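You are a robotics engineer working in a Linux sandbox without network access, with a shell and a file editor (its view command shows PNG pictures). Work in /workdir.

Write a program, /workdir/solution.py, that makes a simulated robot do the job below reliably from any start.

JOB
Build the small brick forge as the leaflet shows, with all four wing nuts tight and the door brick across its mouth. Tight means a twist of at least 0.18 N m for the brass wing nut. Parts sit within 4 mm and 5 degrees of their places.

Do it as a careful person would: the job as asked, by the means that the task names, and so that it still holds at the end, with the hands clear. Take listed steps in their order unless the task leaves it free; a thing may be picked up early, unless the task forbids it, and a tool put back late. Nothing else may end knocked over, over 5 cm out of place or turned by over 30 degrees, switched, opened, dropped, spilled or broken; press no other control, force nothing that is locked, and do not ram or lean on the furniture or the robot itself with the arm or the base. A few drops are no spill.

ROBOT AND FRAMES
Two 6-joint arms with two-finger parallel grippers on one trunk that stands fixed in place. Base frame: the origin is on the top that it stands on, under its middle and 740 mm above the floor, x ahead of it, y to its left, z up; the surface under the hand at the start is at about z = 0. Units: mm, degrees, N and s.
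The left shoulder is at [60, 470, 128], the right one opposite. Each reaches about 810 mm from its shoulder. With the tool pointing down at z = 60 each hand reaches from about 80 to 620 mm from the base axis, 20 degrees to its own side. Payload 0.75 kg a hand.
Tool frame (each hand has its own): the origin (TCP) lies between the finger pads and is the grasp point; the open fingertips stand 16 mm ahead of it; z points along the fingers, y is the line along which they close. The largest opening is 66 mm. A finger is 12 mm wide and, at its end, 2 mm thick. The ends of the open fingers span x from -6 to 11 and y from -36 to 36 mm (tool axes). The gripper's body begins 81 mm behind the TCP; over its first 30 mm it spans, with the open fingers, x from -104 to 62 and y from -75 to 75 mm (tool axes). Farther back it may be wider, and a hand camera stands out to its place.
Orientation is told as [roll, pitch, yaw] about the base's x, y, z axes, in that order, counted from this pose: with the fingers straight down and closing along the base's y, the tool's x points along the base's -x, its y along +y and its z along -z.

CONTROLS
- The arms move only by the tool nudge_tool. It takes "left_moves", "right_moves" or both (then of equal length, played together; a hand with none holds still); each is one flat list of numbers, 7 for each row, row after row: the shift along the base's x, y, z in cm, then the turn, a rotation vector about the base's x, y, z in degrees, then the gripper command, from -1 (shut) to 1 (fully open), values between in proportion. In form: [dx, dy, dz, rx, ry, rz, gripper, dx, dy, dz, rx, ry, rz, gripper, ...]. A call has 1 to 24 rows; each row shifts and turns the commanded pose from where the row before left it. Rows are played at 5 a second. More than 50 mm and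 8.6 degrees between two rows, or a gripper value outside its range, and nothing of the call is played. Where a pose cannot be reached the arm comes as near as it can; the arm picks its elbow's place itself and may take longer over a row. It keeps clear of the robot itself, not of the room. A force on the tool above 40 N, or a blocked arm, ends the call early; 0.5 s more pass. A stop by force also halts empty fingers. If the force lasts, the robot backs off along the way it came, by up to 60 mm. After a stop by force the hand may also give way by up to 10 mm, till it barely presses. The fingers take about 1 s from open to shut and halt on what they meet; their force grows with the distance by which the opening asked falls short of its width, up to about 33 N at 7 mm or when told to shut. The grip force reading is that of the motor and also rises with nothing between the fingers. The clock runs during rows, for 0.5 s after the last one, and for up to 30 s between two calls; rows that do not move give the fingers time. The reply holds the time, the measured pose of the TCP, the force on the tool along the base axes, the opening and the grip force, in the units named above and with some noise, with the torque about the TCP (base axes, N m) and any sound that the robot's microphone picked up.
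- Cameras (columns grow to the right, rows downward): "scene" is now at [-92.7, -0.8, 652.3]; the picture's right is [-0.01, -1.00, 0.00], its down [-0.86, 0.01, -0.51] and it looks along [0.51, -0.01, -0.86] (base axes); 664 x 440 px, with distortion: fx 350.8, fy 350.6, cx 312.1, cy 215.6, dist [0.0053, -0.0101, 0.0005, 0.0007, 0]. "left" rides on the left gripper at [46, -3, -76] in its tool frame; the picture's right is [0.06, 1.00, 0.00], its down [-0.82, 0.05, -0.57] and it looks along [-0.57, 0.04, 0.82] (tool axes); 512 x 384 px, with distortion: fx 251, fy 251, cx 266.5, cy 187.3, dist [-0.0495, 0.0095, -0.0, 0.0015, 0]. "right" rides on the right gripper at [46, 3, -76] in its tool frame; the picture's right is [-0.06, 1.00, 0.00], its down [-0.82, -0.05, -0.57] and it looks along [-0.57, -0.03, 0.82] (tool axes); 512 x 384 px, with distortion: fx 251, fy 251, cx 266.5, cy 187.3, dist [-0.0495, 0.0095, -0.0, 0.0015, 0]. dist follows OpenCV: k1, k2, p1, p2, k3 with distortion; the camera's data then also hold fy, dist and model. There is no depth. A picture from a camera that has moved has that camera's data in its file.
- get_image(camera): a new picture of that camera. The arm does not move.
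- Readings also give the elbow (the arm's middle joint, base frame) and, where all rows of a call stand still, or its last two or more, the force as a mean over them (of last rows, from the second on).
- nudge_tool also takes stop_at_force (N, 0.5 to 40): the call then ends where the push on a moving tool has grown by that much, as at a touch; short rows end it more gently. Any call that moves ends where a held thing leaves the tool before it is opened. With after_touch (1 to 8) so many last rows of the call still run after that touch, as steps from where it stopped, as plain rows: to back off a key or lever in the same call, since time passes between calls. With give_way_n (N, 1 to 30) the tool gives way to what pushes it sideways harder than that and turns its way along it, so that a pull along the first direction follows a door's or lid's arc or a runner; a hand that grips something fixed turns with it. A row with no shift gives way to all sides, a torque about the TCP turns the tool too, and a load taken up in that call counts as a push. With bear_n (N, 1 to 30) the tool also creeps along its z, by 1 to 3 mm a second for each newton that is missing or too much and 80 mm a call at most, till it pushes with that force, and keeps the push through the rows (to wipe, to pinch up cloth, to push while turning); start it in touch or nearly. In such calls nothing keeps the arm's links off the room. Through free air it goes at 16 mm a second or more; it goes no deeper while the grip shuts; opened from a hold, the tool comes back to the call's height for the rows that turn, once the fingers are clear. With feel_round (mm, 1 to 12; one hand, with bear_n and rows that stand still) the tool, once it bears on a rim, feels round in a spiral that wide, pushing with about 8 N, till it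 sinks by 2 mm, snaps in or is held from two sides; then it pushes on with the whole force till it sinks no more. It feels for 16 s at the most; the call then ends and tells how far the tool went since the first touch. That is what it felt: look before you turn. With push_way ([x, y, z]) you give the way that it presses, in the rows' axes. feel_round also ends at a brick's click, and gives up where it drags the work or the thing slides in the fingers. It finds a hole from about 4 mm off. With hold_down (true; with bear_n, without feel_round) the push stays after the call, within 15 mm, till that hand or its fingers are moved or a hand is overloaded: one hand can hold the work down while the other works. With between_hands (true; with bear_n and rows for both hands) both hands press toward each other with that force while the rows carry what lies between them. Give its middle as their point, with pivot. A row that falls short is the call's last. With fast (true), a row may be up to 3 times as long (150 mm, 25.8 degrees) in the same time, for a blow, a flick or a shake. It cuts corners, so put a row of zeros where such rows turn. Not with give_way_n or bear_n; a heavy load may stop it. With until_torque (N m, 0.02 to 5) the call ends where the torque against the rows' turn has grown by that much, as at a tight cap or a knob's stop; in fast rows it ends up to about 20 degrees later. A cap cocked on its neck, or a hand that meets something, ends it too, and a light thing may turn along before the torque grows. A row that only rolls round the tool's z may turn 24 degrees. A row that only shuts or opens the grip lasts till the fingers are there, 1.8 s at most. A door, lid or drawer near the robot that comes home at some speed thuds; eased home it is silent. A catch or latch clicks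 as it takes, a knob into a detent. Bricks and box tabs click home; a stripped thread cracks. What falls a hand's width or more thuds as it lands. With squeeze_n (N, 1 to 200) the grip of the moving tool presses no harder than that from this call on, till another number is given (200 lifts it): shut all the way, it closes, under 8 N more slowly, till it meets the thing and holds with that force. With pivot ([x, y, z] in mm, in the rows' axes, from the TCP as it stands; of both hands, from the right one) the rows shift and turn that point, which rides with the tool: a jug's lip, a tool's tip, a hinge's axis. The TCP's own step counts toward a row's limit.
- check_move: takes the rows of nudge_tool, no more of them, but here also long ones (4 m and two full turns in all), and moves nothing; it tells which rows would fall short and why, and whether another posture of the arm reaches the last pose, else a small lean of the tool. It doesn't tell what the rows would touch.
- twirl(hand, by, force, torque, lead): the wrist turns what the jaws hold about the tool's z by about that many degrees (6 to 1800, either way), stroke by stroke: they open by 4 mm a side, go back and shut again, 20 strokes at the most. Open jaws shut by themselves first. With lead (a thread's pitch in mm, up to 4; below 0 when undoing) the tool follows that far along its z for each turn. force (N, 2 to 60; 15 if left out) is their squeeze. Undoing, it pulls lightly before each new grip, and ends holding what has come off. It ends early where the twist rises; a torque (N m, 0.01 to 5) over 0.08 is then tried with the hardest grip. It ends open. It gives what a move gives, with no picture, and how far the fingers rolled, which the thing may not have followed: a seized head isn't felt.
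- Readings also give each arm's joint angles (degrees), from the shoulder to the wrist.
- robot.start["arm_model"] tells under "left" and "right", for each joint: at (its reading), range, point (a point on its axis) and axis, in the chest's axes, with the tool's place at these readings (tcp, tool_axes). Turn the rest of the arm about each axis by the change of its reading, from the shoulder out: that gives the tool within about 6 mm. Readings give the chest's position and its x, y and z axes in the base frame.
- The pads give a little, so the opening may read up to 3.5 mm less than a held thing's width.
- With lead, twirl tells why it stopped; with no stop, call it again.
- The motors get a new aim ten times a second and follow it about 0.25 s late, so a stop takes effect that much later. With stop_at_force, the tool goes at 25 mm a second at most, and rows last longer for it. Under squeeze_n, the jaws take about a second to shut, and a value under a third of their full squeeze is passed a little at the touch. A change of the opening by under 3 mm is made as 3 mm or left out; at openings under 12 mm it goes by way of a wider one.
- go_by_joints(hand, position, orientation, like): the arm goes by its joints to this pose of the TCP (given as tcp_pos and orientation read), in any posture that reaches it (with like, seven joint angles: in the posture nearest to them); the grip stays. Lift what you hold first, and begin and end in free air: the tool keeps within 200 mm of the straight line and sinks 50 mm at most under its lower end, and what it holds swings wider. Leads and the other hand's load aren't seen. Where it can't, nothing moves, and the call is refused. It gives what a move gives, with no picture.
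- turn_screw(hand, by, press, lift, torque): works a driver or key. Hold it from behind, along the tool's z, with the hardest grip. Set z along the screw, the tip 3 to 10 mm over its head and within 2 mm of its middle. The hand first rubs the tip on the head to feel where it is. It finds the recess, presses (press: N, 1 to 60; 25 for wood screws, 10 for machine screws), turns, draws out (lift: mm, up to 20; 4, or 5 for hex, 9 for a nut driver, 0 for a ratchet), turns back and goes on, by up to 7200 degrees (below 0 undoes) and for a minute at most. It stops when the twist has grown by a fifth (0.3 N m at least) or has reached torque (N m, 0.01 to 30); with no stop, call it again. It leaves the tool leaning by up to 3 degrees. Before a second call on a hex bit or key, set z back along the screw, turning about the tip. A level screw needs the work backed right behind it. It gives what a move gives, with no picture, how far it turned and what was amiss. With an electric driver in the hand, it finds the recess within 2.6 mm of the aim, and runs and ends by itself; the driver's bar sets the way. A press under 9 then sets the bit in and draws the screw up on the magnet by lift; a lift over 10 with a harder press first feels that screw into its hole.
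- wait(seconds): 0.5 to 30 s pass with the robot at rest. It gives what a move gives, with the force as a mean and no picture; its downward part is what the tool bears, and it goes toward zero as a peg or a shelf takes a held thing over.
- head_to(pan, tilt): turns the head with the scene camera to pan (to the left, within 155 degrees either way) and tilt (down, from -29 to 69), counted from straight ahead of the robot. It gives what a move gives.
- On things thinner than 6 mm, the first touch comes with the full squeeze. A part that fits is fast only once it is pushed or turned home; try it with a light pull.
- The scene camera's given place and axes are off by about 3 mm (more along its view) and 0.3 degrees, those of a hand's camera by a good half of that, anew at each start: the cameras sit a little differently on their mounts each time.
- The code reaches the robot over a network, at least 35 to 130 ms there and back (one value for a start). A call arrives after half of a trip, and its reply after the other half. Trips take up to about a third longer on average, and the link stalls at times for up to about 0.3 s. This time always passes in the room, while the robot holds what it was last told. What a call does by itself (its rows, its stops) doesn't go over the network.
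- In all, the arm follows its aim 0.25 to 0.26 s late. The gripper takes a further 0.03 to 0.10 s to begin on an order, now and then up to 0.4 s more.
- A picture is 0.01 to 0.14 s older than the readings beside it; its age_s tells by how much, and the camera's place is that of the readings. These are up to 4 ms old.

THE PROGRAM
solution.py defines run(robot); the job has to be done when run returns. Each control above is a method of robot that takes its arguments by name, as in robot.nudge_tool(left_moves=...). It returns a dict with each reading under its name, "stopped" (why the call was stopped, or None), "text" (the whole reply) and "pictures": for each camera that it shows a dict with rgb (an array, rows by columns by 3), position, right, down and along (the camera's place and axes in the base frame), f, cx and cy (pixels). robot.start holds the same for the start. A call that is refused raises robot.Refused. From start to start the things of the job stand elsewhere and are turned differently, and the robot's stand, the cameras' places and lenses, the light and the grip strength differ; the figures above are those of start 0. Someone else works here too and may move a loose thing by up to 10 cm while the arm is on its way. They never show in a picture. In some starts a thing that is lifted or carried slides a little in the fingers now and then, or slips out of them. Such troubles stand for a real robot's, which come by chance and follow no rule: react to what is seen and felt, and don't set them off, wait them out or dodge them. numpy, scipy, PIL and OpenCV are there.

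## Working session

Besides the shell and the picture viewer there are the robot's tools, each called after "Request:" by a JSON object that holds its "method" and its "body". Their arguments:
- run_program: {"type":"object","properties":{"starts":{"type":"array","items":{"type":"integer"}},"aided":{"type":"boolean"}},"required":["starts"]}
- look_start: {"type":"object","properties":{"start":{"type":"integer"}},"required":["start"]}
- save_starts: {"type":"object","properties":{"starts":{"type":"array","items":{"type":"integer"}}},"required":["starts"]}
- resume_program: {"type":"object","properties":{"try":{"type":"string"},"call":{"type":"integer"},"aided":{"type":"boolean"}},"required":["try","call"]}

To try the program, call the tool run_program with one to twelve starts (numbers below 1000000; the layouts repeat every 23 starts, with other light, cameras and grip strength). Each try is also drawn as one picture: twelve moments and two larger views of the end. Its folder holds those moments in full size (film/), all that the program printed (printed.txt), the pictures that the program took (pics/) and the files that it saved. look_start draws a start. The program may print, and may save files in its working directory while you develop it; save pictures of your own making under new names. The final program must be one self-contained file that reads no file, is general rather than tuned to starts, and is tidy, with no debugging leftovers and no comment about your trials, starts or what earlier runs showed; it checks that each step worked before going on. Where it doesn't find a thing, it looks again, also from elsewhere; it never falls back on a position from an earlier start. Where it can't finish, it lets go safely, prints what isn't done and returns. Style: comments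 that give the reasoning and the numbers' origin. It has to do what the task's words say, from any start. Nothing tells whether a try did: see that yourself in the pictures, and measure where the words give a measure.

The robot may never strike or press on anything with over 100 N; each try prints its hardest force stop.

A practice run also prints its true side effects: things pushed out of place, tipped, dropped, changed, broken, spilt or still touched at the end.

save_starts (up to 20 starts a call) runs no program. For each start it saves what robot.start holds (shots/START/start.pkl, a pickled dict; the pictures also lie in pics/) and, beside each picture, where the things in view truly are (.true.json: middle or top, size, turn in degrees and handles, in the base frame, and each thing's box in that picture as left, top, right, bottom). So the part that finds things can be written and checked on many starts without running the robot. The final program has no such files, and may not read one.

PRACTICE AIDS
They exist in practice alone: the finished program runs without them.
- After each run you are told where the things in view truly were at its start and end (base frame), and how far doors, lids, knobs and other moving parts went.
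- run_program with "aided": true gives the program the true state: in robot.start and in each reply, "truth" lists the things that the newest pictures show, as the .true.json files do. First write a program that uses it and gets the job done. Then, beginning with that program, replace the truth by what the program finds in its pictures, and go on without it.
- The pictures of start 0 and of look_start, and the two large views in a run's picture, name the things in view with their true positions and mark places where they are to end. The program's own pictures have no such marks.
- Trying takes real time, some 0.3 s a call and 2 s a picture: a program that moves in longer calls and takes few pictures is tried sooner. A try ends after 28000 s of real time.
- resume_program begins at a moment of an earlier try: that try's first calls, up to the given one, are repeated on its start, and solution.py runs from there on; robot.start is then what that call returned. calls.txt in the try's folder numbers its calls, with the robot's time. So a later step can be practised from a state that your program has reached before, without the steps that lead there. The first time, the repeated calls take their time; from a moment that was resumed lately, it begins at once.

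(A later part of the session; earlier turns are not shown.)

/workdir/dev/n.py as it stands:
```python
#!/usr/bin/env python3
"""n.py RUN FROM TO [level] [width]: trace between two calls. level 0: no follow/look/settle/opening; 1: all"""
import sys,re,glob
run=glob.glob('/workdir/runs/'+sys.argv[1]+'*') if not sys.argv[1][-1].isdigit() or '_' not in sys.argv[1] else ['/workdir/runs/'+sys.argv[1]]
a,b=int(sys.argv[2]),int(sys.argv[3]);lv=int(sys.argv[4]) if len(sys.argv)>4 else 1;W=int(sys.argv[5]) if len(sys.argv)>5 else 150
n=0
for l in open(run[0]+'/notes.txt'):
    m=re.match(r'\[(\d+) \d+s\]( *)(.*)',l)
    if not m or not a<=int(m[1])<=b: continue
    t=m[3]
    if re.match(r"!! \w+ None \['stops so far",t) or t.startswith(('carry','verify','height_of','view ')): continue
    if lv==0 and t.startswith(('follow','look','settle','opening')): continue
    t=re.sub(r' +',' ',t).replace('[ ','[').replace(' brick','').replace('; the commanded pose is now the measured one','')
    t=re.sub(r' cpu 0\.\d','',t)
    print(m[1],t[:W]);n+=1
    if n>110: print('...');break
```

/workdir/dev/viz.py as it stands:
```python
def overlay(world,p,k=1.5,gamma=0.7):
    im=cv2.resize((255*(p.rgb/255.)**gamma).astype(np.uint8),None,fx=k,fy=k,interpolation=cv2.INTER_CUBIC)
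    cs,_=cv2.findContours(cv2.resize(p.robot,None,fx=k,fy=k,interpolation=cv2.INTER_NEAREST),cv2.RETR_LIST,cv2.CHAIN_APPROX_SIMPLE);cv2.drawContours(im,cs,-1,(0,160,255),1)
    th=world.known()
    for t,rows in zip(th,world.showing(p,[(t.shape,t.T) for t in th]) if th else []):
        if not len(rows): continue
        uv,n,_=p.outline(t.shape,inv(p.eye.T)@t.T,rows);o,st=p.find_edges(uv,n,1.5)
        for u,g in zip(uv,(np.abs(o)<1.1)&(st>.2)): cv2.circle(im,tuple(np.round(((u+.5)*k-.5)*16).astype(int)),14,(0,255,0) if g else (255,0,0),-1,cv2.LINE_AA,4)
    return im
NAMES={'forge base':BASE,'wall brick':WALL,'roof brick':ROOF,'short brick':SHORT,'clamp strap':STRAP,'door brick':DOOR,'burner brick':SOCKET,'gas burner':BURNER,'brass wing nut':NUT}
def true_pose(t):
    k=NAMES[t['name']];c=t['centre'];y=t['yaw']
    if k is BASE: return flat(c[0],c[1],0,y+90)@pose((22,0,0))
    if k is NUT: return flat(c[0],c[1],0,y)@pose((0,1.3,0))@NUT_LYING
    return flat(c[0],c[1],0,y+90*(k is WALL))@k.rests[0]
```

```bash
cd /workdir; python3 dev/n.py 037_start185 255 282 2 170 | cut -c1-190; ls tmp/ck | grep 037_start185
```

```text
255 follow 8 30 lag [-1.5 -0.5 0.9] at [396.2 -92.5 137.4] q3 70 F [-0.4, 0.5, 3.5] w 35.1
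256 look right corr [0.4 -0.1 -0.3] 0.1 burner:0.82 base:0.85 wall b:0.90 door b:0.87 wall b:0.85 wall b:0.95 short *:1.00
256 thread_in right . 32.0
257 follow 1 10 lag [0.8 -1.2 -1. ] at [394. -91.7 131. ] q3 73 F [10.4, 9.7, 0.3] w 35.1
258 look right corr [0. 0. 0.] 0.0 burner:0.86 wall b:0.76 base:0.74 door b:0.77 wall b:1.00 wall b:0.72 short *:0.96
260 settle [0.7 -1.3 -1. 0. 0.1 -0.3] -> [0.15 -0.02 -1. 0.4 0.31 0.06] 2 calls
261 follow 1 6 contact lag [1.2 1.3 -6.2] at [393.2 -94.1 125.3] q3 73 F [0.7, -0.2, 7.0] w 35.1
262 look right corr [-0.1 -0.1 -0.1] 0.0 burner:0.88 base:0.75 wall b:0.66 door b:0.75 wall b:1.00 wall b:0.80 short *:0.94
263 follow 1 6 contact lag [1.3 1.4 0.6] at [391.8 -95.6 129.6] q3 74 F [2.6, 1.7, -4.3] w 35.1
264 follow 1 10 lag [0.8 0.7 -0.3] at [393.9 -93.7 130.3] q3 74 F [-7.1, -7.0, -1.1] w 35.1
265 look right corr [-0.1 -0.1 -0.1] 0.0 burner:0.86 wall b:0.70 base:0.89 door b:0.84 wall b:1.00 wall b:0.78 short *:0.94
266 settle [0.9 0.9 -0.2 0.4 0.2 0.1] -> [0.54 0.71 -0.42 0.28 0.28 0.03] 1 calls
267 follow 1 6 contact lag [0.4 0. -4.4] at [393.6 -93.7 123.4] q3 74 F [-1.1, -1.5, 4.8] w 35.4
268 follow 3 9 contact lag [-1. 0.7 -7.3] at [395.8 -93.8 103.3] q3 77 F [2.0, -0.2, 9.7] w 35.4
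269 look right corr [0.1 0.1 -0. ] 0.0 burner:0.81 base:0.78 wall b:0.82 door b:0.64 wall b:0.84 wall b:0.23 short *:0.47(4.5,2.9)
272 settle [-1.2 -3.1 -8.9 16. 0.1 -0. ] -> [-0.18 -0.58 -1.31 0.1 -0.06 0.52] 3 calls
273 follow 1 9.0 contact lag [-1.4 0.9 -1.9] at [396. -97.3 93.2] q3 91 F [-4.7, 1.2, 6.2] w 35.4
274 opening (np.float64(45.0),) 45.2 0.1
275 follow 4 14 lag [-9.6 13.5 3. ] at [407.5 -112.9 134.2] q3 87 F [1.2, 0.9, -5.2] w 45.2
275 check_place right short@[394.6 -91.1 85.9]/-90 <[58. -0. 86.] y-90 t0>
276 look right corr [0.2 -0. 0.4] 0.0 burner:0.84 base:0.66 wall b:0.91 wall b:0.87 door b:1.00 wall b:0.86 short :0.52(7.1,0.2)
277 follow 1 42 lag [-9. 7.6 0.8] at [402.9 -107.3 178.5] q3 54 F [-9.1, -10.0, -3.9] w 66.0
278 look right corr [-0.5 0.2 -0.2] 0.0 base:0.67 burner:0.84 door b:0.82 wall b:0.94 wall b:0.84 wall b:0.64 short :0.58(2.4,0.1)
279 CHECKPOINT step 6 call 279
279 step 6
280 look scene base:0.99 roof b:1.00 burner:0.98 wall b:0.81 strap:0.94 strap:1.00 wall b:1.00 burner:0.98 short :0.42 roof b:0.94 wall b:0.97 short :1.00 door b:0.95 wall b:
280 route [0.0,Stop(right <[44.3 -194.5 24. ] y-156 t180> o66 d0),Goal(<[387.5 -91.1 117.9] y-90 t0> True),Stop(right <[387.6 -111.1 126. ] y-90 t180> o59 d0)]
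280 grasp roof@[62.6 -186.4 16. ]/-156 Stop(right <[44.3 -194.5 24. ] y-156 t180> o66 d0)
281 follow 2 42 lag [-2. 2.7 -1.4] at [46.3 -197.2 75.4] q3 129 F [-0.2, 1.4, 3.5] w 66.0
282 look right corr [-0.1 -0.6 -0.5] 0.1 base:0.84 wall b:0.97 wall b:0.96 roof b:1.00(0.7,0.2)
037_start185_1006.pkl
037_start185_1058.pkl
037_start185_110.pkl
037_start185_164.pkl
037_start185_193.pkl
037_start185_22.pkl
037_start185_244.pkl
037_start185_279.pkl
037_start185_307.pkl
037_start185_330.pkl
037_start185_354.pkl
037_start185_386.pkl
037_start185_548.pkl
037_start185_703.pkl
037_start185_836.pkl
037_start185_86.pkl
037_start185_979.pkl
```

```bash
cd /workdir; cat dev/harness.py; cat dev/end.py; cat dev/ov.py
```

```text
# ======================= development harness =======================
import pickle, os, time, traceback, glob
CAP = int(open('/workdir/dev/CAP').read())
np.set_printoptions(precision=2, suppress=True, linewidth=200)
exec(open('/workdir/dev/viz.py').read())
class Dev:
    own = 0; calls = 0; t = 0; depth = 0; job = None; frozen = None
def say(*a):
    with open('notes.txt', 'a') as f: print(f'[{Dev.calls} {Dev.t:.0f}s]' + '  ' * Dev.depth, *a, file=f)
class Spy:
    def __init__(s, robot): s.robot = robot; s.start = robot.start; s.Refused = robot.Refused
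    def __getattr__(s, name):
        def f(**k):
            Dev.own += 1
            if Dev.own > CAP: raise SystemExit
            r = getattr(s.robot, name)(**k); Dev.calls += 1; Dev.t = r.get('time_s', Dev.t); Dev.last = r
            extra = [l for l in r['text'].split('\n') if not l.startswith(('left_', 'right_', 'chest', 'head pan', 'time_s', 'taken')) and 'allow a turn' not in l and l.strip()]
            if extra or r['stopped']: say('  !!', name, r['stopped'], str(extra)[:400], [(r[k + '_contact_force'], r[k + '_joint angles'][3]) for k in ('left', 'right')] if 'limit' in str(r['stopped']) else '')
            if name == 'get_image':
                with open('pics.pkl', 'ab') as g: pickle.dump((Dev.calls, k['camera'], {a: b for a, b in r['pictures'][k['camera']].items() if a != 'rgb'}, r.get('truth'), snapshot(Dev.job) if os.path.exists('/workdir/dev/SNAP') else None), g)
            return r
        return f
def brief(a):
    if isinstance(a, Arm): return a.side
    if isinstance(a, Node): return f'{a.kind.name}@{a.T[:3,3].round(1)}/{yaw_of(a.T):.0f}' if a.local is not None else a.kind.name
    if isinstance(a, Kind): return a.name
    if isinstance(a, Stop): return f'Stop({a.arm.side} {brief(a.tool)} o{a.opening:.0f} d{a.drop})'
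    if isinstance(a, Goal): return f'Goal({brief(a.T)} {a.final})'
    if isinstance(a, np.ndarray) and a.shape == (4, 4): return f'<{a[:3,3].round(1)} y{yaw_of(a):.0f} t{tilt_of(a):.0f}>'
    if isinstance(a, Picture) or callable(a): return '.'
    if isinstance(a, (list, tuple)): return '[' + ','.join(brief(x) for x in a[:6]) + ']'
    return str(a)[:70]
def trace(cls, name):
    f = getattr(cls, name)
    def g(self, *a, **k):
        say(name, *[brief(x) for x in a]); Dev.depth += 1
        try: return f(self, *a, **k)
        except Trouble as e:
            if not hasattr(e, 'told'): e.told = 1; say('TROUBLE', e)
            raise
        finally: Dev.depth -= 1
    setattr(cls, name, g)
for c in Job.__mro__[:-1]:
  for n, f in list(vars(c).items()):
    if callable(f) and n not in ('__init__', 'look', 'missing', 'make_way', 'park', 'check_load', 'rise', 'build', 'travel', 'loose', 'seen', 'review', 'check_forge', 'fork_angles', 'view_by_either', 'advance', 'glance', 'lift_clear', 'blends_in', 'free_up', 'rescue', 'to_come', 'persist', 'straddle', 'swing'): trace(c, n)
for n in ('advance', 'check_load', 'check_forge', 'travel'):
    def quiet(f):
        def g(self, *a, **k):
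            try: return f(self, *a, **k)
            except Trouble as e:
                if not hasattr(e, 'told'): e.told = 1; say('TROUBLE', e)
                raise
        return g
    setattr(Job, n, quiet(getattr(Job, n)))
def wrap(cls, name):
    def deco(h):
        f = getattr(cls, name); setattr(cls, name, lambda self, *a, **k: h(f, self, *a, **k))
    return deco
def shot(w, p, tag=''):
    os.makedirs('ov', exist_ok=True); cv2.imwrite(f'ov/{Dev.calls:04d}{tag}.jpg', overlay(w, p)[:, :, ::-1], [1, 88])
@wrap(World, 'look')
def _(f, w, cam):
    before = {t: t.local.copy() for t in w.known()}; arm = w.eyes[cam].parent; t0 = time.process_time()
    T0 = arm.T; p = f(w, cam)
    txt = ' '.join(f'{t.kind.name[:6]}{"*" if t.parent in w.arms else ""}:{s:.2f}' + (f'({gap(before[t], t.local)[0]:.1f},{gap(before[t], t.local)[1]:.1f})' if max(gap(before[t], t.local)) > 0.5 else '') for t, s in p.supports.items())
    say('look', cam, f'corr {twist_between(T0, arm.T)[:3].round(1)} {gap(T0, arm.T)[1]:.1f}' if cam != 'scene' else '', txt, f'cpu {time.process_time() - t0:.1f}')
    shot(w, p); return p
@wrap(World, 'detect')
def _(f, w, p, kinds, *a, **k):
    t0 = time.process_time(); r = f(w, p, kinds, *a, **k)
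    if r: say('found', [(brief(t), round(float(t.merit), 2)) for t in r], f'cpu {time.process_time() - t0:.1f}'); shot(w, p, 'd')
    return r
@wrap(Arm, 'settle')
def _(f, arm, goal, slack, point=(0, 0, 0), **k):
    c = Dev.calls; m0 = arm.miss(goal, point); r = f(arm, goal, slack, point, **k)
    say('settle', (m0 / [1, 1, 1, DEG, DEG, DEG]).round(1), '->', (arm.miss(goal, point) / [1, 1, 1, DEG, DEG, DEG]).round(2), Dev.calls - c, 'calls'); return r
@wrap(Arm, 'follow')
def _(f, arm, path, pace=40, free=True):
    q0 = arm.q.copy(); f(arm, path, pace, free)
    with open('moves.pkl', 'ab') as g: pickle.dump(dict(call=Dev.calls, side=arm.side, q0=q0, path=path, aim=arm.aim, q=arm.q, free=free, pace=pace, load=arm.load and arm.load.kind.name, com=arm.load and arm.load.local[:3, 3], F=arm.reply[arm.side + '_contact_force']), g)
    if pace != 40: say('follow', len(path), pace, '' if free else 'contact', 'lag', twist_between(arm.T, arm.tool_at(path[-1]))[:3].round(1), 'at', arm.T[:3, 3].round(1), 'q3', round(arm.q[2]), 'F', arm.reply[arm.side + '_contact_force'], 'w', arm.width)
@wrap(Arm, 'set_opening')
def _(f, arm, *a, **k):
    f(arm, *a, **k); say('opening', a, arm.width, arm.reply[arm.side + '_grasp_force'])
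@wrap(Arm, 'roll')
def _(f, arm, *a, **k):
    q0 = arm.q[5]; b = inv(Dev.job.world.base.T); t0 = move(b @ arm.T, TIPS); w0 = arm.width; r = f(arm, *a, **k)
    say('roll', round(q0), '->', round(arm.q[5], 1), 'STOP' if r else '', 'tips', t0.round(1), move(b @ arm.T, TIPS).round(1), 'lean', round(180 - tilt_of(arm.T), 1), 'q3', round(arm.q[2]), 'tw', round(arm.twist, 2), 'w', w0, arm.width); return r
@wrap(Hands, 'height_of')
def _(f, job, arm, nut):
    r = f(job, arm, nut); say('height', round(r, 2), brief(nut), [(t['centre'], t['yaw']) for t in Dev.last.get('truth', []) if 'nut' in t['name'] and t['centre'][2] > 100 or 'base' in t['name']]); return r
@wrap(World, 'follow_forge')
def _(f, w, p, *c):
    was = w.base.local; f(w, p, *c)
    if w.base.local is not was: say('FORGE MOVED', np.round(gap(was, w.base.local), 1), [round(p.supports[t], 2) for t in w.forge() if t in p.supports])
@wrap(Planner, 'route')
def _(f, pl, *a):
    t0 = time.process_time(); r = f(pl, *a); say('route', brief(r), f'cpu {time.process_time() - t0:.1f}'); return r
@wrap(Job, 'step')
def _(f, job, number):
    checkpoint(job, number)
    if number >= LAST: raise SystemExit
    return f(job, number)
def snapshot(job):
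    w = job.world; ix = lambda n: None if n is None else w.nodes.index(n)
    nodes = [{k: (('#', ix(v)) if isinstance(v, (Node, Arm)) else list(v) if k == 'grip' and v else v) for k, v in vars(n).items() if k not in ('robot', 'kind', 'shape', 'reply')} for n in w.nodes]
    return pickle.dumps(dict(nodes=nodes, P=w.P, rack=w.rack, last_view=w.last_view, parts={k: ix(v) for k, v in job.parts.items()}, finished=job.done, calls=Dev.calls))
def restore(job, blob):
    d = pickle.loads(blob); w = job.world
    for n, s in zip(w.nodes, d['nodes']):
        for k, v in s.items(): setattr(n, k, w.nodes[v[1]] if isinstance(v, tuple) and len(v) == 2 and v[0] == '#' else Grip(*v) if k == 'grip' and v else v)
    w.P, w.rack, w.last_view = d['P'], d['rack'], d['last_view']
    job.parts = {k: w.nodes[v] for k, v in d.get('parts', d.get('done')).items()}; job.done = d.get('finished', set(job.parts)); Dev.calls = d['calls']
def checkpoint(job, number):
    r = job.robot.wait(seconds=0.5)
    os.makedirs('/workdir/tmp/ck', exist_ok=True)
    key = '_'.join(str(v) for v in [r['time_s']] + [round(x) for x in r['left_tcp_pos'] + r['right_tcp_pos']])
    pickle.dump((number, snapshot(job), r['time_s'], r['left_tcp_pos'] + r['right_tcp_pos']), open(f'/workdir/tmp/ck/{os.path.basename(os.getcwd())}_{Dev.calls}.pkl', 'wb'))
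    say('CHECKPOINT step', number, 'call', Dev.calls)
def resume(robot):
    s = robot.start; best = None
    for f in glob.glob('/workdir/tmp/ck/*.pkl'):
        number, blob, t, pos = pickle.load(open(f, 'rb'))
        d = abs(t - s['time_s']) + np.abs(np.array(pos) - (s['left_tcp_pos'] + s['right_tcp_pos'])).max()
        if best is None or d < best[0]: best = d, number, blob, f
    first = pickle.load(open('/workdir/shots/0/start.pkl', 'rb')); robot.start = dict(s, pictures=first['pictures'])
    job = Job(robot); restore(job, best[2]); say('resumed', best[0], best[3])
    for a in job.world.arms:
        a.read(s)
        if hasattr(a, 'bias'): a.forget_aim(); del a.bias
    return job, best[1]
real_run = globals().get('run')
def run(robot):
    robot = Spy(robot); t0 = time.process_time()
    try:
        if robot.start['time_s'] > 1:
            job, number = resume(robot); Dev.job = job
            if EXPERIMENT: exec(open(EXPERIMENT).read(), globals()); experiment(job)
            else:
                for n in range(number, len(STEPS)): job.step(n)
                if hasattr(job, 'finish'): job.finish()
        elif EXPERIMENT:
            Dev.job = job = Job(robot); exec(open(EXPERIMENT).read(), globals()); experiment(job)
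        elif real_run:
            init = Job.__init__
            def hook(s, *a): init(s, *a); Dev.job = s
            Job.__init__ = hook; real_run(robot)
        else:
            Dev.job = job = Job(robot); job.build()
    except SystemExit: pass
    except BaseException:
        say(traceback.format_exc()); print(traceback.format_exc()[-700:])
    w = Dev.job.world
    say('END', [(brief(t), t.built_in) for t in w.known()]); print('calls', Dev.calls, 'time', Dev.t, 'cpu', round(time.process_time() - t0), 'done', len(Dev.job.done), 'troubles', open('notes.txt').read().count('TROUBLE'), 'MB', __import__('resource').getrusage(0).ru_maxrss // 1024)
# fault injection: dev/FAULTS holds a dict {start number: {step: 'drop' | 'base'}}
Dev.step = None
Dev.faults = eval(open('/workdir/dev/FAULTS').read()).get(int(os.getcwd().split('start')[-1]), {})
@wrap(Job, 'step')
def _(f, job, number):
    Dev.step = number; return f(job, number)
@wrap(Job, 'travel')
def _(f, job, arm, T, *a):
    fault = Dev.faults.get(Dev.step)
    if arm.load and fault == 'drop':
        del Dev.faults[Dev.step]; rng = np.random.default_rng(Dev.calls)
        path = job.plan.path(arm, arm.reach(T), arm.width); far = norm(arm.tool_at(path[0])[:3, 3] - arm.T[:3, 3])
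        arm.follow([arm.q + (path[0] - arm.q) * min(1, rng.uniform(0, 70) / max(far, 1))], 30)
        was = arm.opening; say('INJECT drop', brief(arm.load)); arm.set_opening(arm.width + 10); arm.set_opening(was)
        raise Trouble('injected drop')
    if arm.load and isinstance(fault, tuple) and job.attempt and norm(T[:2, 3] - job.world.base.T[:2, 3]) < 130:
        del Dev.faults[Dev.step]; f(job, arm, pose(fault) @ T, *a)
        was = arm.opening; say('INJECT late drop', brief(arm.load)); arm.set_opening(arm.width + 10); arm.set_opening(was)
        raise Trouble('injected drop')
    if arm.load and fault == 'base':
        del Dev.faults[Dev.step]; b = job.world.base; say('INJECT base')
        M = pose((45, -40, 0)) @ about(b.T, 9); b.local = M @ b.local; T = M @ T
    return f(job, arm, T, *a)
@wrap(World, 'find_fallen')
def _(f, w, ps, thing, was):
    t0 = time.process_time(); p = ps[-1]
    r = f(w, ps, thing, was); say('FALLEN', len(ps), r, brief(thing), tilt_of(thing.T) if r else '', [(t['centre'], t['yaw'], t.get('tilt')) for t in Dev.last.get('truth', []) if t['name'].endswith(thing.kind.name) and norm(np.array(t['centre'][:2]) - w.base.T[:2, 3]) < 250], f'cpu {time.process_time() - t0:.1f}')
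    try: shot(w, p, 'f')
    except Exception as e: say('shot failed', e)
    return r
#!/usr/bin/env python3
"""last seen true offset of each part from its place, in the forge's frame"""
import sys,pickle,numpy as np
PL={'wall':[(0,y,z,0) for y in (59,-59) for z in (54,86)],'short':[(58,0,54,90),(58,0,86,90)],'roof':[(x,0,118,90) for x in (51,-51)],'clamp':[(x,0,136.5,90) for x in (51,-51)],
 'brass':[(x,y,148,None) for x in (51,-51) for y in (59,-59)],'burner':[(0,0,130,90)],'gas':[(0,0,181.5,None)],'door':[(-95,0,75,90)]}
for run in sys.argv[1:]:
    f=open(run+'/pics.pkl','rb');base=None;last={}
    while True:
        try: c,cam,_,truth,_=pickle.load(f)
        except EOFError: break
        for t in truth or []:
            if 'base' in t['name']: base=t
        if not base: continue
        y=np.radians(base['yaw']+90);R=np.array([[np.cos(y),-np.sin(y)],[np.sin(y),np.cos(y)]]);o=np.array(base['centre'][:2])+R[:,0]*21.5
        for t in truth or []:
            k=t['name'].split()[0]
            for i,p in enumerate(PL.get(k,[])):
                d=np.r_[(np.array(t['centre'][:2])-o)@R,t['centre'][2]]-p[:3]
                if np.linalg.norm(d)<15: last[k,i]=(c,d,0 if p[3] is None else (t['yaw']-base['yaw']-90-p[3]+90)%180-90,t.get('tilt'))
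    miss=[(k,i) for k in PL for i in range(len(PL[k])) if (k,i) not in last]
    worst=sorted(last.items(),key=lambda kv:-np.linalg.norm(kv[1][1]))[:3]
    print(run[-12:],'unseen',miss,' '.join(f'{k}{i}@{c}:{np.linalg.norm(d):.1f}({d[0]:.0f},{d[1]:.0f},{d[2]:.0f})/{a:.0f}' for (k,i),(c,d,a,_) in worst),'maxyaw',max(abs(v[2]) for v in last.values()))
#!/usr/bin/env python3
"""ov.py RUN n n n ... -> tmp/a.png"""
import sys,cv2,numpy as np,glob
run=sys.argv[1];ims=[]
for n in sys.argv[2:]:
    tag='d' if n.endswith('d') else '';f=f'/workdir/runs/{run}/ov/{int(n.rstrip("d")):04d}{tag}.jpg';im=cv2.imread(f)
    im=cv2.resize(im,(640,480),interpolation=cv2.INTER_AREA) if len(sys.argv)>4 else cv2.resize(im,(768,576));cv2.putText(im,n,(4,16),0,0.6,(0,255,255));ims.append(im)
c=3 if len(ims) not in (2,4) else 2
if len(ims)==1: c=1
while len(ims)%c: ims.append(ims[0]*0)
cv2.imwrite('/workdir/tmp/a.png',np.vstack([np.hstack(ims[i:i+c]) for i in range(0,len(ims),c)]))
```

```bash
cd /workdir; python3 dev/ov.py 037_start185 269 276 278 280
```

```text
(no output)
```

View /workdir/tmp/a.png

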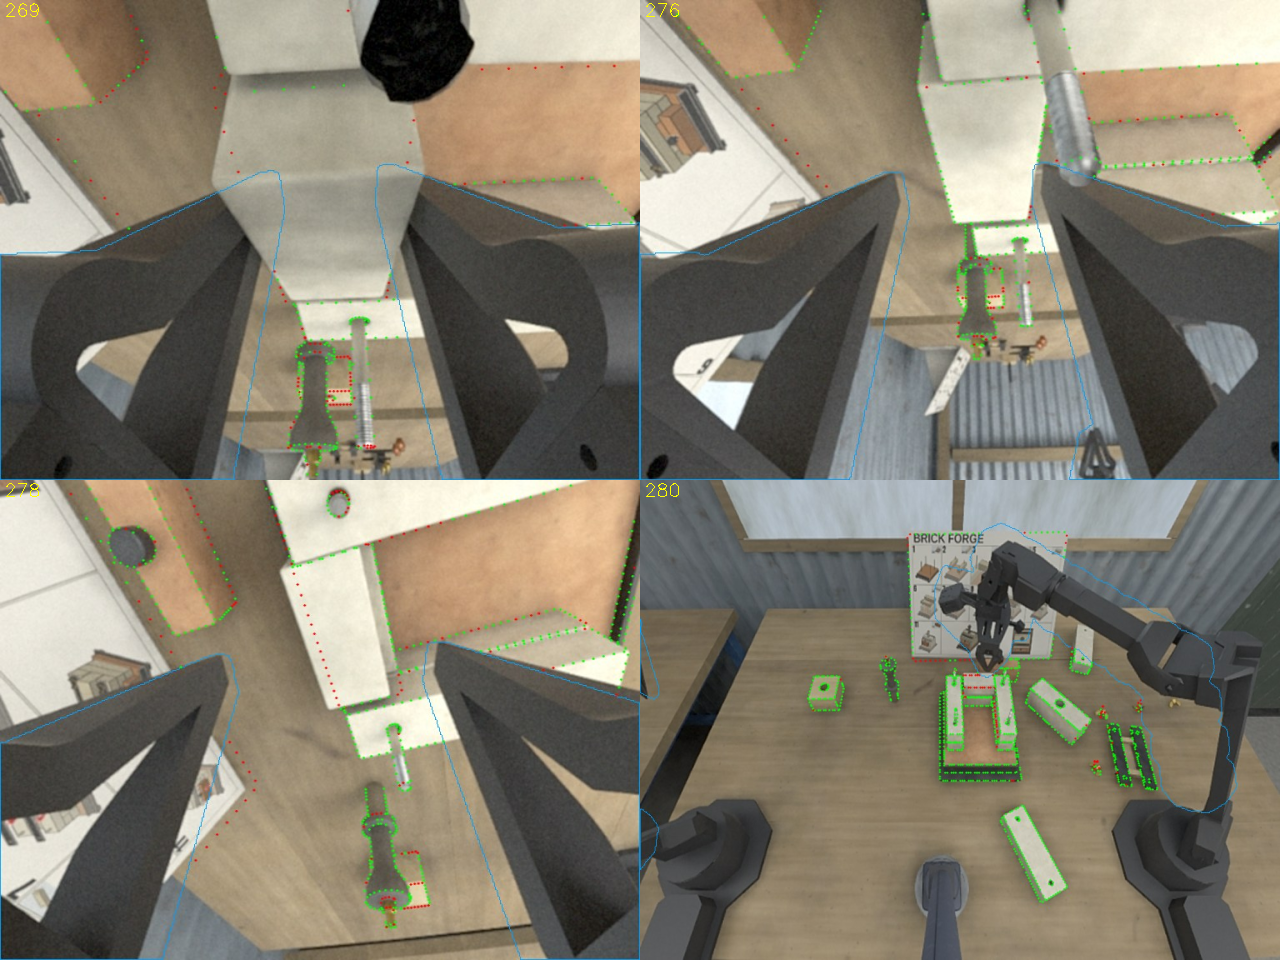

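```bash
cd /workdir; cat src/60_plan.py
```

```text
# ---------------------------------------------------------------------------
# Planning: grips, chains of pick and place, and paths that keep clear of everything known.
# ---------------------------------------------------------------------------

DOWN = turn(X, 180)  # a tool that points down, its camera towards +x
RACK = Shape([box((-48, 48), (-30, 30), (-14.5, -2.5), 12)])  # about a strap that lies on it
BERTH = Shape([cone(0, 0, (0, 20), (190, 190), 20)])  # the room that is kept free for a hand to work in
HOVER = 50.0  # how far over its grip a hand stops to look
# Openings: the fingers stand either side of a nut's boss and push its wings, or pass round the wings.
FORK, PAST_WINGS = 17.0, 42.0
FIRST_TURN = 45.0  # a thread takes within 30 degrees

# tool: its pose in the part's frame; width: what the fingers close on; spread: what they must clear on the way.
Grip = collections.namedtuple("Grip", "tool width spread cost")
# tool: the pose of the hand; opening: of the fingers there; drop: how far the part is let go over its place.
Stop = collections.namedtuple("Stop", "arm grip tool opening drop cost")
# A place in the forge or on the table. gate: the height over it from which the part has to be lined up,
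# or 0 for a part that is nearly there already.
Goal = collections.namedtuple("Goal", "T gate final")
# A push with shut fingers: the hand's pose before it, the stroke, and where the part is expected to end.
Shove = collections.namedtuple("Shove", "arm tool stroke outcome")


def grip_at(point, heading, lean, depth):
    """A tool over a point, which lies depth mm ahead of the TCP. It leans about the line of closing,
    towards its camera if lean is positive."""
    return pose(point) @ turn(Z, heading) @ turn(Y, lean) @ DOWN @ pose((0, 0, -depth))


def astride(foot, R, clear=3.5):
    """A tool with the axes R whose fingers stand round the nut with this foot. Its axis goes through the
    top of the boss; the fingertips reach as low as they can and stay this clear of the strap as they turn."""
    axis = R[:, 2]
    tips = max(foot[2] + 3, STRAP_TOP + clear + 12.5 * norm(axis[:2]))
    return pose(foot + 8 * Z + axis * (tips - foot[2] - 8) / axis[2], R) @ pose(-TIPS)


def is_lying(kind, T):
    return abs(T[2, 2]) < 0.7 if kind is not NUT else T[2, 2] < 0.7


def is_askew(arm):
    """A nut that is held by its wing tips and has turned by some degrees goes on turning till it snaps out."""
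    return arm.load.kind is NUT and abs(arm.load.local[1, 0]) < math.cos(6 * DEG)


@functools.lru_cache(None)
def grips(kind, lying):
    """The ways to hold a part. Upright costs least; a lean brings the wrist nearer to the shoulder."""
    found = []
    if kind is NUT and lying:
        # By the wing tips, with the lower corner of the fingertips down on the table; a finger between the
        # wings would wedge there. Where nothing else reaches, the fingers may stand a little askew.
        for heading, skew_by, lean in itertools.product((90, -90), (0, 12, -12), (0, 12, -12, 25, -25, 38, -38, 44, -44, 54, -54)):
            T = grip_at(move(NUT_LYING, (0, 0, 12)), heading + skew_by, lean, 13.5) @ pose((-2.5 * math.sin(lean * DEG), 0, 0))
            T = raised(T, 0.3 - move(T, [(6, 0, 16), (-6, 0, 16)])[:, 2].min())
            cost = abs(lean) / 40 + (heading < 0) * 0.5 + (abs(lean) > 50) + abs(skew_by) / 3
            found.append(Grip(inv(NUT_LYING) @ T, 33, 33, cost))
    elif kind is NUT:
        # The pads cover the last 11 mm of the fingers; a wing tip that rides on their rear edge tilts the nut.
        found = [Grip(grip_at((0, 0, 12), heading, lean, 12), 33, 33, abs(lean) / 8)
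                 for heading in (90, -90) for lean in (0, -8, 8, -16, 16, -24, 24)]
    elif kind is BURNER:  # by the tube between collar and bell, with the camera above so that it sees the foot
        found = [Grip(grip_at((0, 0, 79), heading, lean, 9.5), 21, 38, (lean + 60) ** 2 / 100)
                 for heading in range(0, 360, 15) for lean in (-60, -52, -68)]
    elif kind is DOOR:  # by the knob
        found = [Grip(grip_at((0, 0, 67), heading, lean, 9), 18.8, 18.8, abs(lean) / 25 + (lean > 0) * 0.5 + (heading % 180 != 90) * 0.3)
                 for heading in range(0, 360, 15) for lean in (0, -20, 20, -35, 35, -50, -62, 62, 72)]
    elif lying:  # a brick on its side is taken near its upper edge, so that it can be tipped
        _, width, height = kind.shape.high - kind.shape.low
        found = [Grip(inv(kind.rests[1]) @ grip_at((0, 0, width - 8), heading, lean, 8), height, height, abs(lean) / 20)
                 for heading in (0, 180) for lean in (0, -15, 15, -30, 30)]
    else:
        _, width, height = kind.shape.high - kind.shape.low
        # A part with holes is held off its middle, so that the camera looks straight down the nearer hole.
        aside = {WALL: 14, ROOF: 20, STRAP: 18}.get(kind, 0)
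        # The fingertips end this far under the top: as low as the neighbours in the forge allow.
        sunk = {WALL: (24, 18), SHORT: (22, 15, 10), SOCKET: (19,), STRAP: (7.5, 4.6)}.get(kind, (24,))
        depth = 13 if kind is STRAP else 8
        for heading, lean, tips in itertools.product((0, 180), (0, -8, 8, -12, 12, -17, 17, -25, 25, -35, 35, -45), sunk):
            T = turn(Z, heading) @ grip_at((aside, 0, height / 2 - tips + 16 - depth), 0, lean, depth)
            if kind is STRAP:
                T = raised(T, height / 2 - tips - move(T, [(6, 0, 16), (-6, 0, 16)])[:, 2].min())
            found.append(Grip(T, width, width, abs(lean) / (8 if kind is STRAP else 20) + (lean > 0) * 0.3 + (sunk[0] - tips) / 4))
    return sorted(found, key=lambda grip: grip.cost)


def forge_goal(kind, T):
    """The goal for a part whose place is T, with what stands in its way: rods, neighbours or the lip."""
    foot = T[2, 3] + kind.shape.low[2]
    top = {SHORT: foot + 32, SOCKET: 134, BURNER: 158, DOOR: 46}.get(kind, ROD_TOP)
    return Goal(T, top - foot, True)


class Planner:
    def __init__(self, world):
        self.world = world
        self.mishaps = []  # (arm, pose of its tool) where something went wrong

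    def obstacles(self, *but):
        found = [(t.shape, t.T) for t in self.world.known() if t not in but and t.parent not in self.world.arms]
        # A burner that was lost from sight may still stand there.
        found += [(t.shape, t.last_seen) for t in self.world.things if t.kind is BURNER and t.local is None and t.last_seen is not None]
        return found + [(RACK, T) for T in self.world.rack if not any(t.kind is STRAP for t in but)] + [(FIXTURES, np.eye(4))]

    def room(self, arm, q, opening, obstacles, enough, load=None, table=True):
        """The least distance of the hand, the forearm and a load (shape, pose in the hand) from the obstacles."""
        T = arm.tool_at(q)
        hand = gripper(round(opening))
        bodies = [(hand, T)] + ([(load[0], T @ load[1])] if load else [])
        room = enough
        for shape, at in bodies:
            heights = move(at, shape.corners)[:, 2]
            if not table and heights.min() > -0.1:  # the fingertips may just reach it
                heights = heights[shape.corners[:, 2] < -70] - 3
            room = min(room, heights.min())
            for other in obstacles:
                room = min(room, clearance(shape, at, *other, enough))
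        balls = arm.balls(q)[3:]
        room = min(room, balls[:, 2].min() - 45)
        for shape, at in obstacles:
            if norm(balls - move(at, shape.middle), axis=1).min() < shape.radius + 45 + enough:
                room = min(room, shape.distance(move(inv(at), balls)).min() - 45)
        return room

    def within(self, arm, T):
        """A quick test of whether the wrist can be near this pose at all."""
        return norm(T[:3, 3] - HAND * T[:3, 2] - arm.shoulder) < 612

    def strain(self, *postures):
        """A cost for working near the end of a joint's range, where there is little room to correct."""
        return max(np.clip(1 - np.minimum(q - LOW, HIGH - q) / [10, 8, 16, 20, 14, 15], 0, 1).sum() for q in postures) * 2

    def risk(self, arm, tool):
        """A cost for each time that something went wrong with the hand at about this pose, and for
        coming near the robot itself, which stops its hands up to 28 mm short of its body."""
        crowding = max(0, 28 - clearance(gripper(40), tool, FIXTURES, np.eye(4), 28))
        return crowding / 3 + 2 * sum(other is arm and max(gap(tool, T)) < 15 for other, T in self.mishaps)

    def take_hold(self, arm, kind, T, grip, obstacles):
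        """The stop at which an arm can take a part at T with this grip, or None."""
        tool = T @ grip.tool
        postures = self.within(arm, raised(tool, 20)) and [arm.reach(raised(tool, h)) for h in (0, HOVER - 15)]
        if not postures or any(q is None for q in postures):
            return None
        for penalty, extra in ((0, 20), (0.3, 12), (1.0, 7)):
            opening = min(OPEN, grip.spread + extra)
            if self.room(arm, postures[0], opening, obstacles, 8, table=False) > (5 if extra > 7 else 1.5):
                on_the_way = min(self.room(arm, q, opening, obstacles, 8) for q in (arm.angles_for(raised(tool, 17)), postures[1]))
                if on_the_way > (3 if extra > 7 else 1.2):
                    cost = grip.cost + penalty + 6 * (on_the_way <= 3)
                    return Stop(arm, grip, tool, opening, 0, cost + self.strain(*postures) + self.risk(arm, tool))
        return None

    def set_in(self, arm, kind, goal, grip, obstacles, margin=2.4):
        """The stop at which an arm with this grip can let go of a part at a goal, or None."""
        tool = goal.T @ grip.tool
        entry = self.entry(kind, goal, tool)
        postures = self.within(arm, entry) and [arm.reach(tool), arm.reach(entry)]
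        if postures and kind is NUT and goal.final:
            if tool[2, 2] > -0.75:  # a hand that leans by over 40 degrees sweeps too wide as it turns the nut
                return None
            postures.append(arm.reach(about(goal.T, -FIRST_TURN - 5 * margin) @ raised(tool, goal.gate)))
        if not postures or any(q is None for q in postures):
            return None
        opening = min(OPEN, grip.spread + (7 if kind is DOOR else 9))
        if kind is DOOR and margin < 2:  # at a pinch the opening fingers may brush the roof, which is clamped by then
            margin -= 1.2
        # Where the hand would meet the rods, or its fingertips what lies under a strap, it lets go a little early.
        most = {WALL: 15, SHORT: 15, STRAP: 9}.get(kind, 0) if goal.final else 13
        for drop in (0, *range(3, most + 1, 2)):
            q = arm.reach(raised(tool, drop))
            if q is not None and self.room(arm, q, opening, obstacles, 8, table=False) > margin + (0 if goal.final else 3.6):
                way = [arm.angles_for(raised(tool, h)) for h in np.linspace(drop, entry[2, 3] - tool[2, 3], 4)[1:]]
                if min(self.room(arm, q, opening, obstacles, 8) for q in way) > margin:
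                    cost = drop / (10 if kind in (WALL, STRAP) else 3 if goal.final else 1)
                    return Stop(arm, grip, tool, opening, drop, cost + self.strain(*postures) + self.risk(arm, tool))
        return None

    def entry(self, kind, goal, tool):
        """Where the way in begins: over everything that the part has to pass."""
        if kind is DOOR and goal.final:
            return pose(-18 * self.world.base.T[:3, 0]) @ raised(tool, 30)
        return raised(tool, goal.gate + (12 if kind in (NUT, SHORT) else 32 if kind is SOCKET and goal.final else 18))

    def turned(self, kind, goal):
        """The goal in each turn of the part that comes to the same."""
        if not goal.final:
            return [goal]
        angles = range(0, 360, 15) if kind in (NUT, BURNER) else (0, 180)
        return [goal._replace(T=goal.T @ turn(Z, angle)) for angle in angles]

    def picks(self, kind, T, obstacles, choices, most=None):
        stops = (self.take_hold(arm, kind, T, grip, obstacles) for arm, grip in choices)
        return sorted(itertools.islice(filter(None, stops), most), key=lambda stop: stop.cost)

    def holds(self, thing, obstacles, most):
        """The better ways to take a part where it lies."""
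        choices = [(arm, grip) for grip in grips(thing.kind, is_lying(thing.kind, thing.T)) for arm in self.world.arms]
        return self.picks(thing.kind, thing.T, obstacles, choices, most)

    def effort(self, kind, T, obstacles):
        """The cost of the best way to take a part at T, and 9 at the most."""
        best = 9
        for grip, arm in itertools.product(grips(kind, is_lying(kind, T)), self.world.arms):
            stop = grip.cost < best and self.take_hold(arm, kind, T, grip, obstacles)
            best = min(best, stop.cost) if stop else best
        return best

    def is_awkward(self, thing, *without):
        return not thing.sketchy and self.effort(thing.kind, thing.T, self.obstacles(thing, *without)) > 7

    def aside(self, thing, reserved):
        """A way to put a part elsewhere on the table, clear of some reserved (shape, pose)."""
        obstacles = self.obstacles(thing)
        return self.relay(thing, self.holds(thing, obstacles, 30), [], obstacles + reserved)

    def endings(self, kind, goal, obstacles, margin=2.4):
        """The better ways to hold a part as it goes to its goal, each as (stop, turn of the goal)."""
        found, tried = [], {}
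        for grip, arm in itertools.product(grips(kind, False), self.world.arms):
            if found and grip.cost > 2.5 + min(stop.cost + stop.grip.cost for stop, _ in found):
                break
            stops = []
            for end in self.turned(kind, goal):
                key = arm, tuple(np.round(end.T @ grip.tool, 2).ravel())  # other grips and turns give the same pose
                if key not in tried:
                    tried[key] = self.set_in(arm, kind, end, grip, obstacles, margin)
                if tried[key]:
                    stops.append((tried[key]._replace(grip=grip), end))
            found += sorted(stops, key=lambda pair: pair[0].cost)[:1]
        return found

    def route(self, thing, goal):
        """The first pick and place of the cheapest way to bring a part to its goal: (cost, pick, goal, place)."""
        kind, obstacles = thing.kind, self.obstacles(thing)
        endings = self.endings(kind, goal, obstacles) or self.endings(kind, goal, obstacles, 1.2)
        onward = [(stop.arm, stop.grip, stop.cost) for stop, _ in endings]
        if thing.parent in self.world.arms:
            pick = self.as_held(thing.parent)
            direct = [(place.cost, pick, end, place) for end in self.turned(kind, goal)
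                      for place in [self.set_in(pick.arm, kind, end, pick.grip, obstacles, 0.6)] if place]
            if direct and not is_askew(pick.arm) and thing.failures % 3 != 2:  # a grip that has failed twice is changed
                return min(direct, key=lambda way: way[0])
            return self.relay(thing, [pick], onward, obstacles)
        if not endings:
            return None
        lying = is_lying(kind, thing.T)
        direct = [(pick.cost + place.cost, pick, end, place) for place, end in ([] if lying and kind.righted is not None else endings)
                  for pick in self.picks(kind, thing.T, obstacles, [(place.arm, place.grip)])]
        best = min(direct, key=lambda way: way[0], default=None)
        if best and best[0] < 3 + min(grip.cost + cost for _, grip, cost in onward):
            return best
        relay = self.relay(thing, self.holds(thing, obstacles, 30), onward, obstacles)
        return min(filter(None, (best, relay)), key=lambda way: way[0], default=None)

    def touch_up(self, thing, goal):
        """A way, like that of route, to shift a part that sits just beside its place without taking it out."""
        end = min(self.turned(thing.kind, goal), key=lambda end: gap(end.T, thing.T)[1])._replace(gate=0)
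        if thing.kind not in UNGUIDED or thing.parent is not self.world.base or max(gap(end.T, thing.T)) > 15:
            return None
        obstacles = self.obstacles(thing)
        ways = [(pick.cost + place.cost + place.drop, pick, end, place) for pick in self.holds(thing, obstacles, 30)
                for place in [self.set_in(pick.arm, thing.kind, end, pick.grip, obstacles, 1.2)] if place]
        return min(ways, key=lambda way: way[0], default=None)

    def as_held(self, arm):
        return Stop(arm, arm.grip._replace(tool=inv(arm.load.local)), arm.T, 0, 0, 0)

    def relay(self, thing, picks, onward, obstacles):
        """A way to stand a part on the table for another grip. One that lies is taken with the hand leaning
        one way and let go with the opposite lean; where there is no room for that, it is first laid down elsewhere."""
        def from_above(T, grip):
            return T is not None and (T @ grip.tool)[2, 2] < (-0.25 if kind is DOOR else -0.4)
        kind, arms = thing.kind, self.world.arms
        if not onward or thing.parent in arms or is_lying(kind, thing.T):
            onward = onward + [(arm, grip, 2) for arm in arms for grip in grips(kind, False)[:2]]
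        ways = [(kind.upright, kind.upright, onward), (kind.righted, kind.upright, onward)]
        if kind.righted is not None:
            lying, to_go = kind.rests[kind is not NUT], 3.5 + min(grip.cost + cost for _, grip, cost in onward)
            ways.append((raised(lying, 1), lying, [(arm, grip, to_go) for arm in arms for grip in grips(kind, True)
                                                   if from_above(kind.righted, grip) and any(arm is pick.arm for pick in picks)]))
        best = None
        for let_go, rest, later in ways:
            ready = [pick for pick in picks if from_above(let_go, pick.grip)]
            if ready and (best is None or best[1].cost > ready[0].cost + 2):
                way = self.by_way_of_table(kind, thing.T, ready, let_go, rest, later, obstacles)
                best = min(filter(None, (best, way)), key=lambda way: way[0], default=None)
        return best

    def fork(self, nut):
        """The arm and the tool's axes for screwing a nut down, leaning no more than the reach calls for."""
        rod, ways = np.r_[nut.T[:2, 3], ROD_TOP], []
        obstacles = self.obstacles(nut, *(thing for thing in self.world.forge() if thing.kind is not NUT))
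        for arm, lean, aside in itertools.product(self.world.arms, range(0, 28, 2), (0, 30, -30)):
            T = grip_at(rod, heading_of(rod - arm.shoulder) + aside, -lean, 16)
            q = np.r_[arm.angles_for(T)[:5], 0]
            if (q > LOW).all() and (q < HIGH).all():
                cost = lean / 10 + abs(aside) / 60 + np.clip((44 - q[2]) / 12, 0, 3)
                ways.append((cost + self.strain(q) + self.risk(arm, pose(rod)), arm, q))
        for _, arm, q in sorted(ways, key=lambda way: way[0]):
            if all(self.room(arm, np.r_[q[:5], roll], PAST_WINGS, obstacles, 12) > 10 for roll in range(-160, 121, 20)):
                return arm, arm.tool_at(q)[:3, :3]
        raise Trouble("no hand has room to turn the wing nut")

    def shove(self, thing):
        """The best of many pushes that move and turn a part, which no hand can take, till one can."""
        kind, random, obstacles = thing.kind, self.world.random, self.obstacles(thing)
        shape, hand = kind.shape, gripper(0)
        skin = move(thing.T, shape.skin)
        middle = move(thing.T, kind.core.mean(0))
        before = [min(12, clearance(shape, thing.T, *other, 12) - 0.5) for other in obstacles]
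        found = []
        for _ in range(4000):
            arm, way = self.world.arms[random.integers(2)], rot(Z * random.uniform(-math.pi, math.pi))[:, 0]
            across, length = np.cross(Z, way), random.uniform(20, 60 if kind is NUT else 90)
            line = middle + across * random.uniform(-0.8, 0.8) * ((skin - middle) @ across).max() - np.outer(np.arange(shape.radius, 0, -1), way)
            inside = shape.distance(move(inv(thing.T), line))
            first = (inside < 1).argmax()
            if inside[first] >= 1 or (kind is not NUT and inside[first - 1] - inside[first] < 0.85):
                continue  # it would miss, or slide along a face that it meets at over 30 degrees
            touch = line[first]
            lean = random.uniform(-45, 45)
            tool = grip_at(touch, random.uniform(0, 360), lean, 16)
            tool = raised(tool, max(1.5, middle[2] - 6) - move(tool, hand.corners)[:, 2].min())
            if not self.within(arm, raised(tool, 30)):
                continue
            # The leaning fingers overhang their tips, and touch that much sooner.
            back = next((b for b in range(8, 40, 4) if clearance(hand, pose(-b * way) @ tool, shape, thing.T, 6) > 5), None)
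            # A part that slides on the table turns as if its friction acted at 0.55 of its radius.
            arm_of_push = (touch - middle) * [1, 1, 0]
            angle = np.cross(arm_of_push, way)[2] * length / ((0.55 * shape.radius) ** 2 + arm_of_push @ arm_of_push) / DEG
            if back is None or abs(angle) > 50:
                continue
            tool, stroke = pose(-back * way) @ tool, way * (length + 6)
            postures = [arm.reach(pose(stroke * s + Z * h) @ tool) for s, h in ((0, 0), (0.5, 0), (1, 0), (0, 40), (1, 40))]
            if any(q is None for q in postures) or any(self.room(arm, q, 0, obstacles, 8, table=False) < 5 for q in postures):
                continue
            stages = [pose(way * length * s) @ about(pose(touch), angle * s) @ thing.T for s in (0.3, 0.6, 1)]
            if any(clearance(shape, T, *other, 12) < least for T in stages for other, least in zip(obstacles, before)):
                continue
            outcomes = [about(stages[-1], miss) @ stages[-1] for miss in np.array([-1, 0, 1]) * (30 if kind is NUT else 12)]
            cost = sum(self.effort(kind, T, obstacles) for T in outcomes) / 3
            cost += max(0, min(norm(stages[-1][:3, 3] - a.shoulder) for a in self.world.arms) - 550) / 25
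            found.append((cost + length / 100 + back / 10 + self.strain(*postures) + self.risk(arm, tool), Shove(arm, tool, stroke, stages[-1])))
            if len(found) == 50:
                break
        return min(found, key=lambda pair: pair[0])[1] if found else None

    def spots(self):
        """Poses on the table in random order."""
        for _ in range(6000):
            x, y, yaw = self.world.random.uniform((70, -420, -180), (560, 420, 180))
            if self.world.random.random() < 0.6:  # both arms reach only the strip along the middle
                y /= 2
            yield flat(x, y, 0, yaw)

    def by_way_of_table(self, kind, T, picks, let_go, rest, onward, obstacles):
        """A spot on the table where one of these picks can put the part, for one of the onward grips to take it."""
        onward = sorted(onward, key=lambda choice: choice[1].cost + choice[2])
        best, tested = None, 0
        for spot in self.spots():
            there, goal = spot @ rest, Goal(spot @ let_go, 8, False)
            givers = [pick for pick in picks if self.within(pick.arm, raised(goal.T @ pick.grip.tool, 45))]
            takers = givers and [choice for choice in onward if self.within(choice[0], raised(there @ choice[1].tool, 50))]
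            if not takers:
                continue
            cost = 2 + norm(spot[:2, 3] - T[:2, 3]) / 500
            if best and cost + givers[0].cost + takers[0][1].cost + takers[0][2] > best[0] - 0.1:
                continue
            room = min(clearance(kind.shape, there, *other, 40) for other in obstacles)
            if room < (22 if kind is NUT else 10):
                continue
            cost += (40 - room) / 30
            give = next(((pick, stop) for pick in givers[:8]
                         for stop in [self.set_in(pick.arm, kind, goal, pick.grip, obstacles)] if stop), None)
            take = give and next((stop.cost + more for arm, grip, more in takers[:10]
                                  for stop in [self.take_hold(arm, kind, there, grip, obstacles)] if stop), None)
            if take is not None and (best is None or cost + give[0].cost + give[1].cost + take < best[0]):
                best = cost + give[0].cost + give[1].cost + take, give[0], goal, give[1]
            tested += 1
            if tested > (60 if best else 400):
                break
        return best

    def path(self, arm, goal, opening):
        """Joint angles that lead from where the arm is to a goal. The door hangs by a ball and
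        swings round in the fingers when it is tipped by some 35 degrees, so it is kept level where it can be."""
        way = arm.load and arm.load.kind is DOOR and self.find_path(arm, goal, opening, True)
        way = way or self.find_path(arm, goal, opening, False)
        if not way:
            raise Trouble(f"no clear path for the {arm.side} arm")
        return way

    def find_path(self, arm, goal, opening, level):
        """A path that stays 22 mm clear of everything but at its two ends, or None."""
        obstacles = self.obstacles()
        for other in self.world.arms:
            if other is not arm:
                obstacles.append((gripper(OPEN), other.T))
        load = arm.load and (arm.load.shape, arm.load.local)
        ends = [(arm.tool_at(q)[:3, 3], min(22, self.room(arm, q, opening, obstacles, 22, load)) - 1.5) for q in (arm.q, goal)]

        def upward(q):
            return chain(q)[0][2, :3]

        def stages(a, b):
            count = math.ceil((np.abs(b - a) * DEG * [550, 550, 400, 220, 220, 120]).sum() / 22) + 1
            if not level:
                return np.linspace(a, b, count)
            return np.array([arm.levelled(q, up) for q, up in zip(np.linspace(a, b, count), np.linspace(upward(a), upward(b), count))])

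        def free(a, b, most=22):
            postures = stages(a, b)
            if np.abs(np.diff(postures, axis=0)).max(initial=0) > 20:  # a joint would have to go the other way round
                return False
            for i in sorted(range(len(postures)), key=lambda i: abs(i / len(postures) - 0.5) * 7 % 1):
                here = arm.tool_at(postures[i])[:3, 3]
                need = min([most] + [room + 0.25 * max(0, norm(here - end) - 25) for end, room in ends])
                if self.room(arm, postures[i], opening, obstacles, 22, load) < need - 0.01:
                    return False
            return True

        def through(way):
            return [q for a, b in zip(way, way[1:]) for q in (stages(a, b)[::-4][::-1] if level else [b])]

        def over(q, height):
            """Straight up from q; where the arm is too short for that, the wrist draws in as it rises."""
            T = raised(arm.tool_at(q), height)
            inward = unit((arm.shoulder - T[:3, 3]) * [1, 1, 0])
            tries = (arm.reach(twisted(T, np.r_[inward * pull, np.cross(Z, inward) * lean * DEG]))
                     for lean, pull in ((0, 0), (5, 0), (10, 0), (16, 0), (22, 10), (25, 40), (25, 90)))
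            up = next((up for up in tries if up is not None and up[2] > min(BENT, q[2] + 2)), q)
            return arm.levelled(up, upward(q)) if level else up

        if free(arm.q, goal):
            return through([arm.q, goal])
        starts, finishes = [[arm.q]], [[goal]]
        for height in (30, 60, 95, 135, 180):
            for ways, (_, room) in zip((starts, finishes), ends):
                up = over(ways[0][0], height)
                if free(ways[-1][-1], up, min(room, 10)):
                    ways.append(ways[-1] + [up])
            for a, b in itertools.product(starts[-2:], finishes[-2:]):
                if free(a[-1], b[-1]):
                    return through(a + b[::-1])
        for _ in range(150):
            a, b = (ways[self.world.random.integers(len(ways))] for ways in (starts, finishes))
            via = a[-1] + (b[-1] - a[-1]) * self.world.random.random() + self.world.random.normal(size=6) * [15, 12, 15, 10, 10, 30]
            via = np.clip(via - [0, 12, 0, 0, 0, 0], LOW + [6, 6, BENT - LOW[2], 6, 10, 6], HIGH - 6)
            via = arm.levelled(via, upward(goal)) if level else via
            if free(a[-1], via) and free(via, b[-1]):
                return through(a + [via] + b[::-1])
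        return None
```

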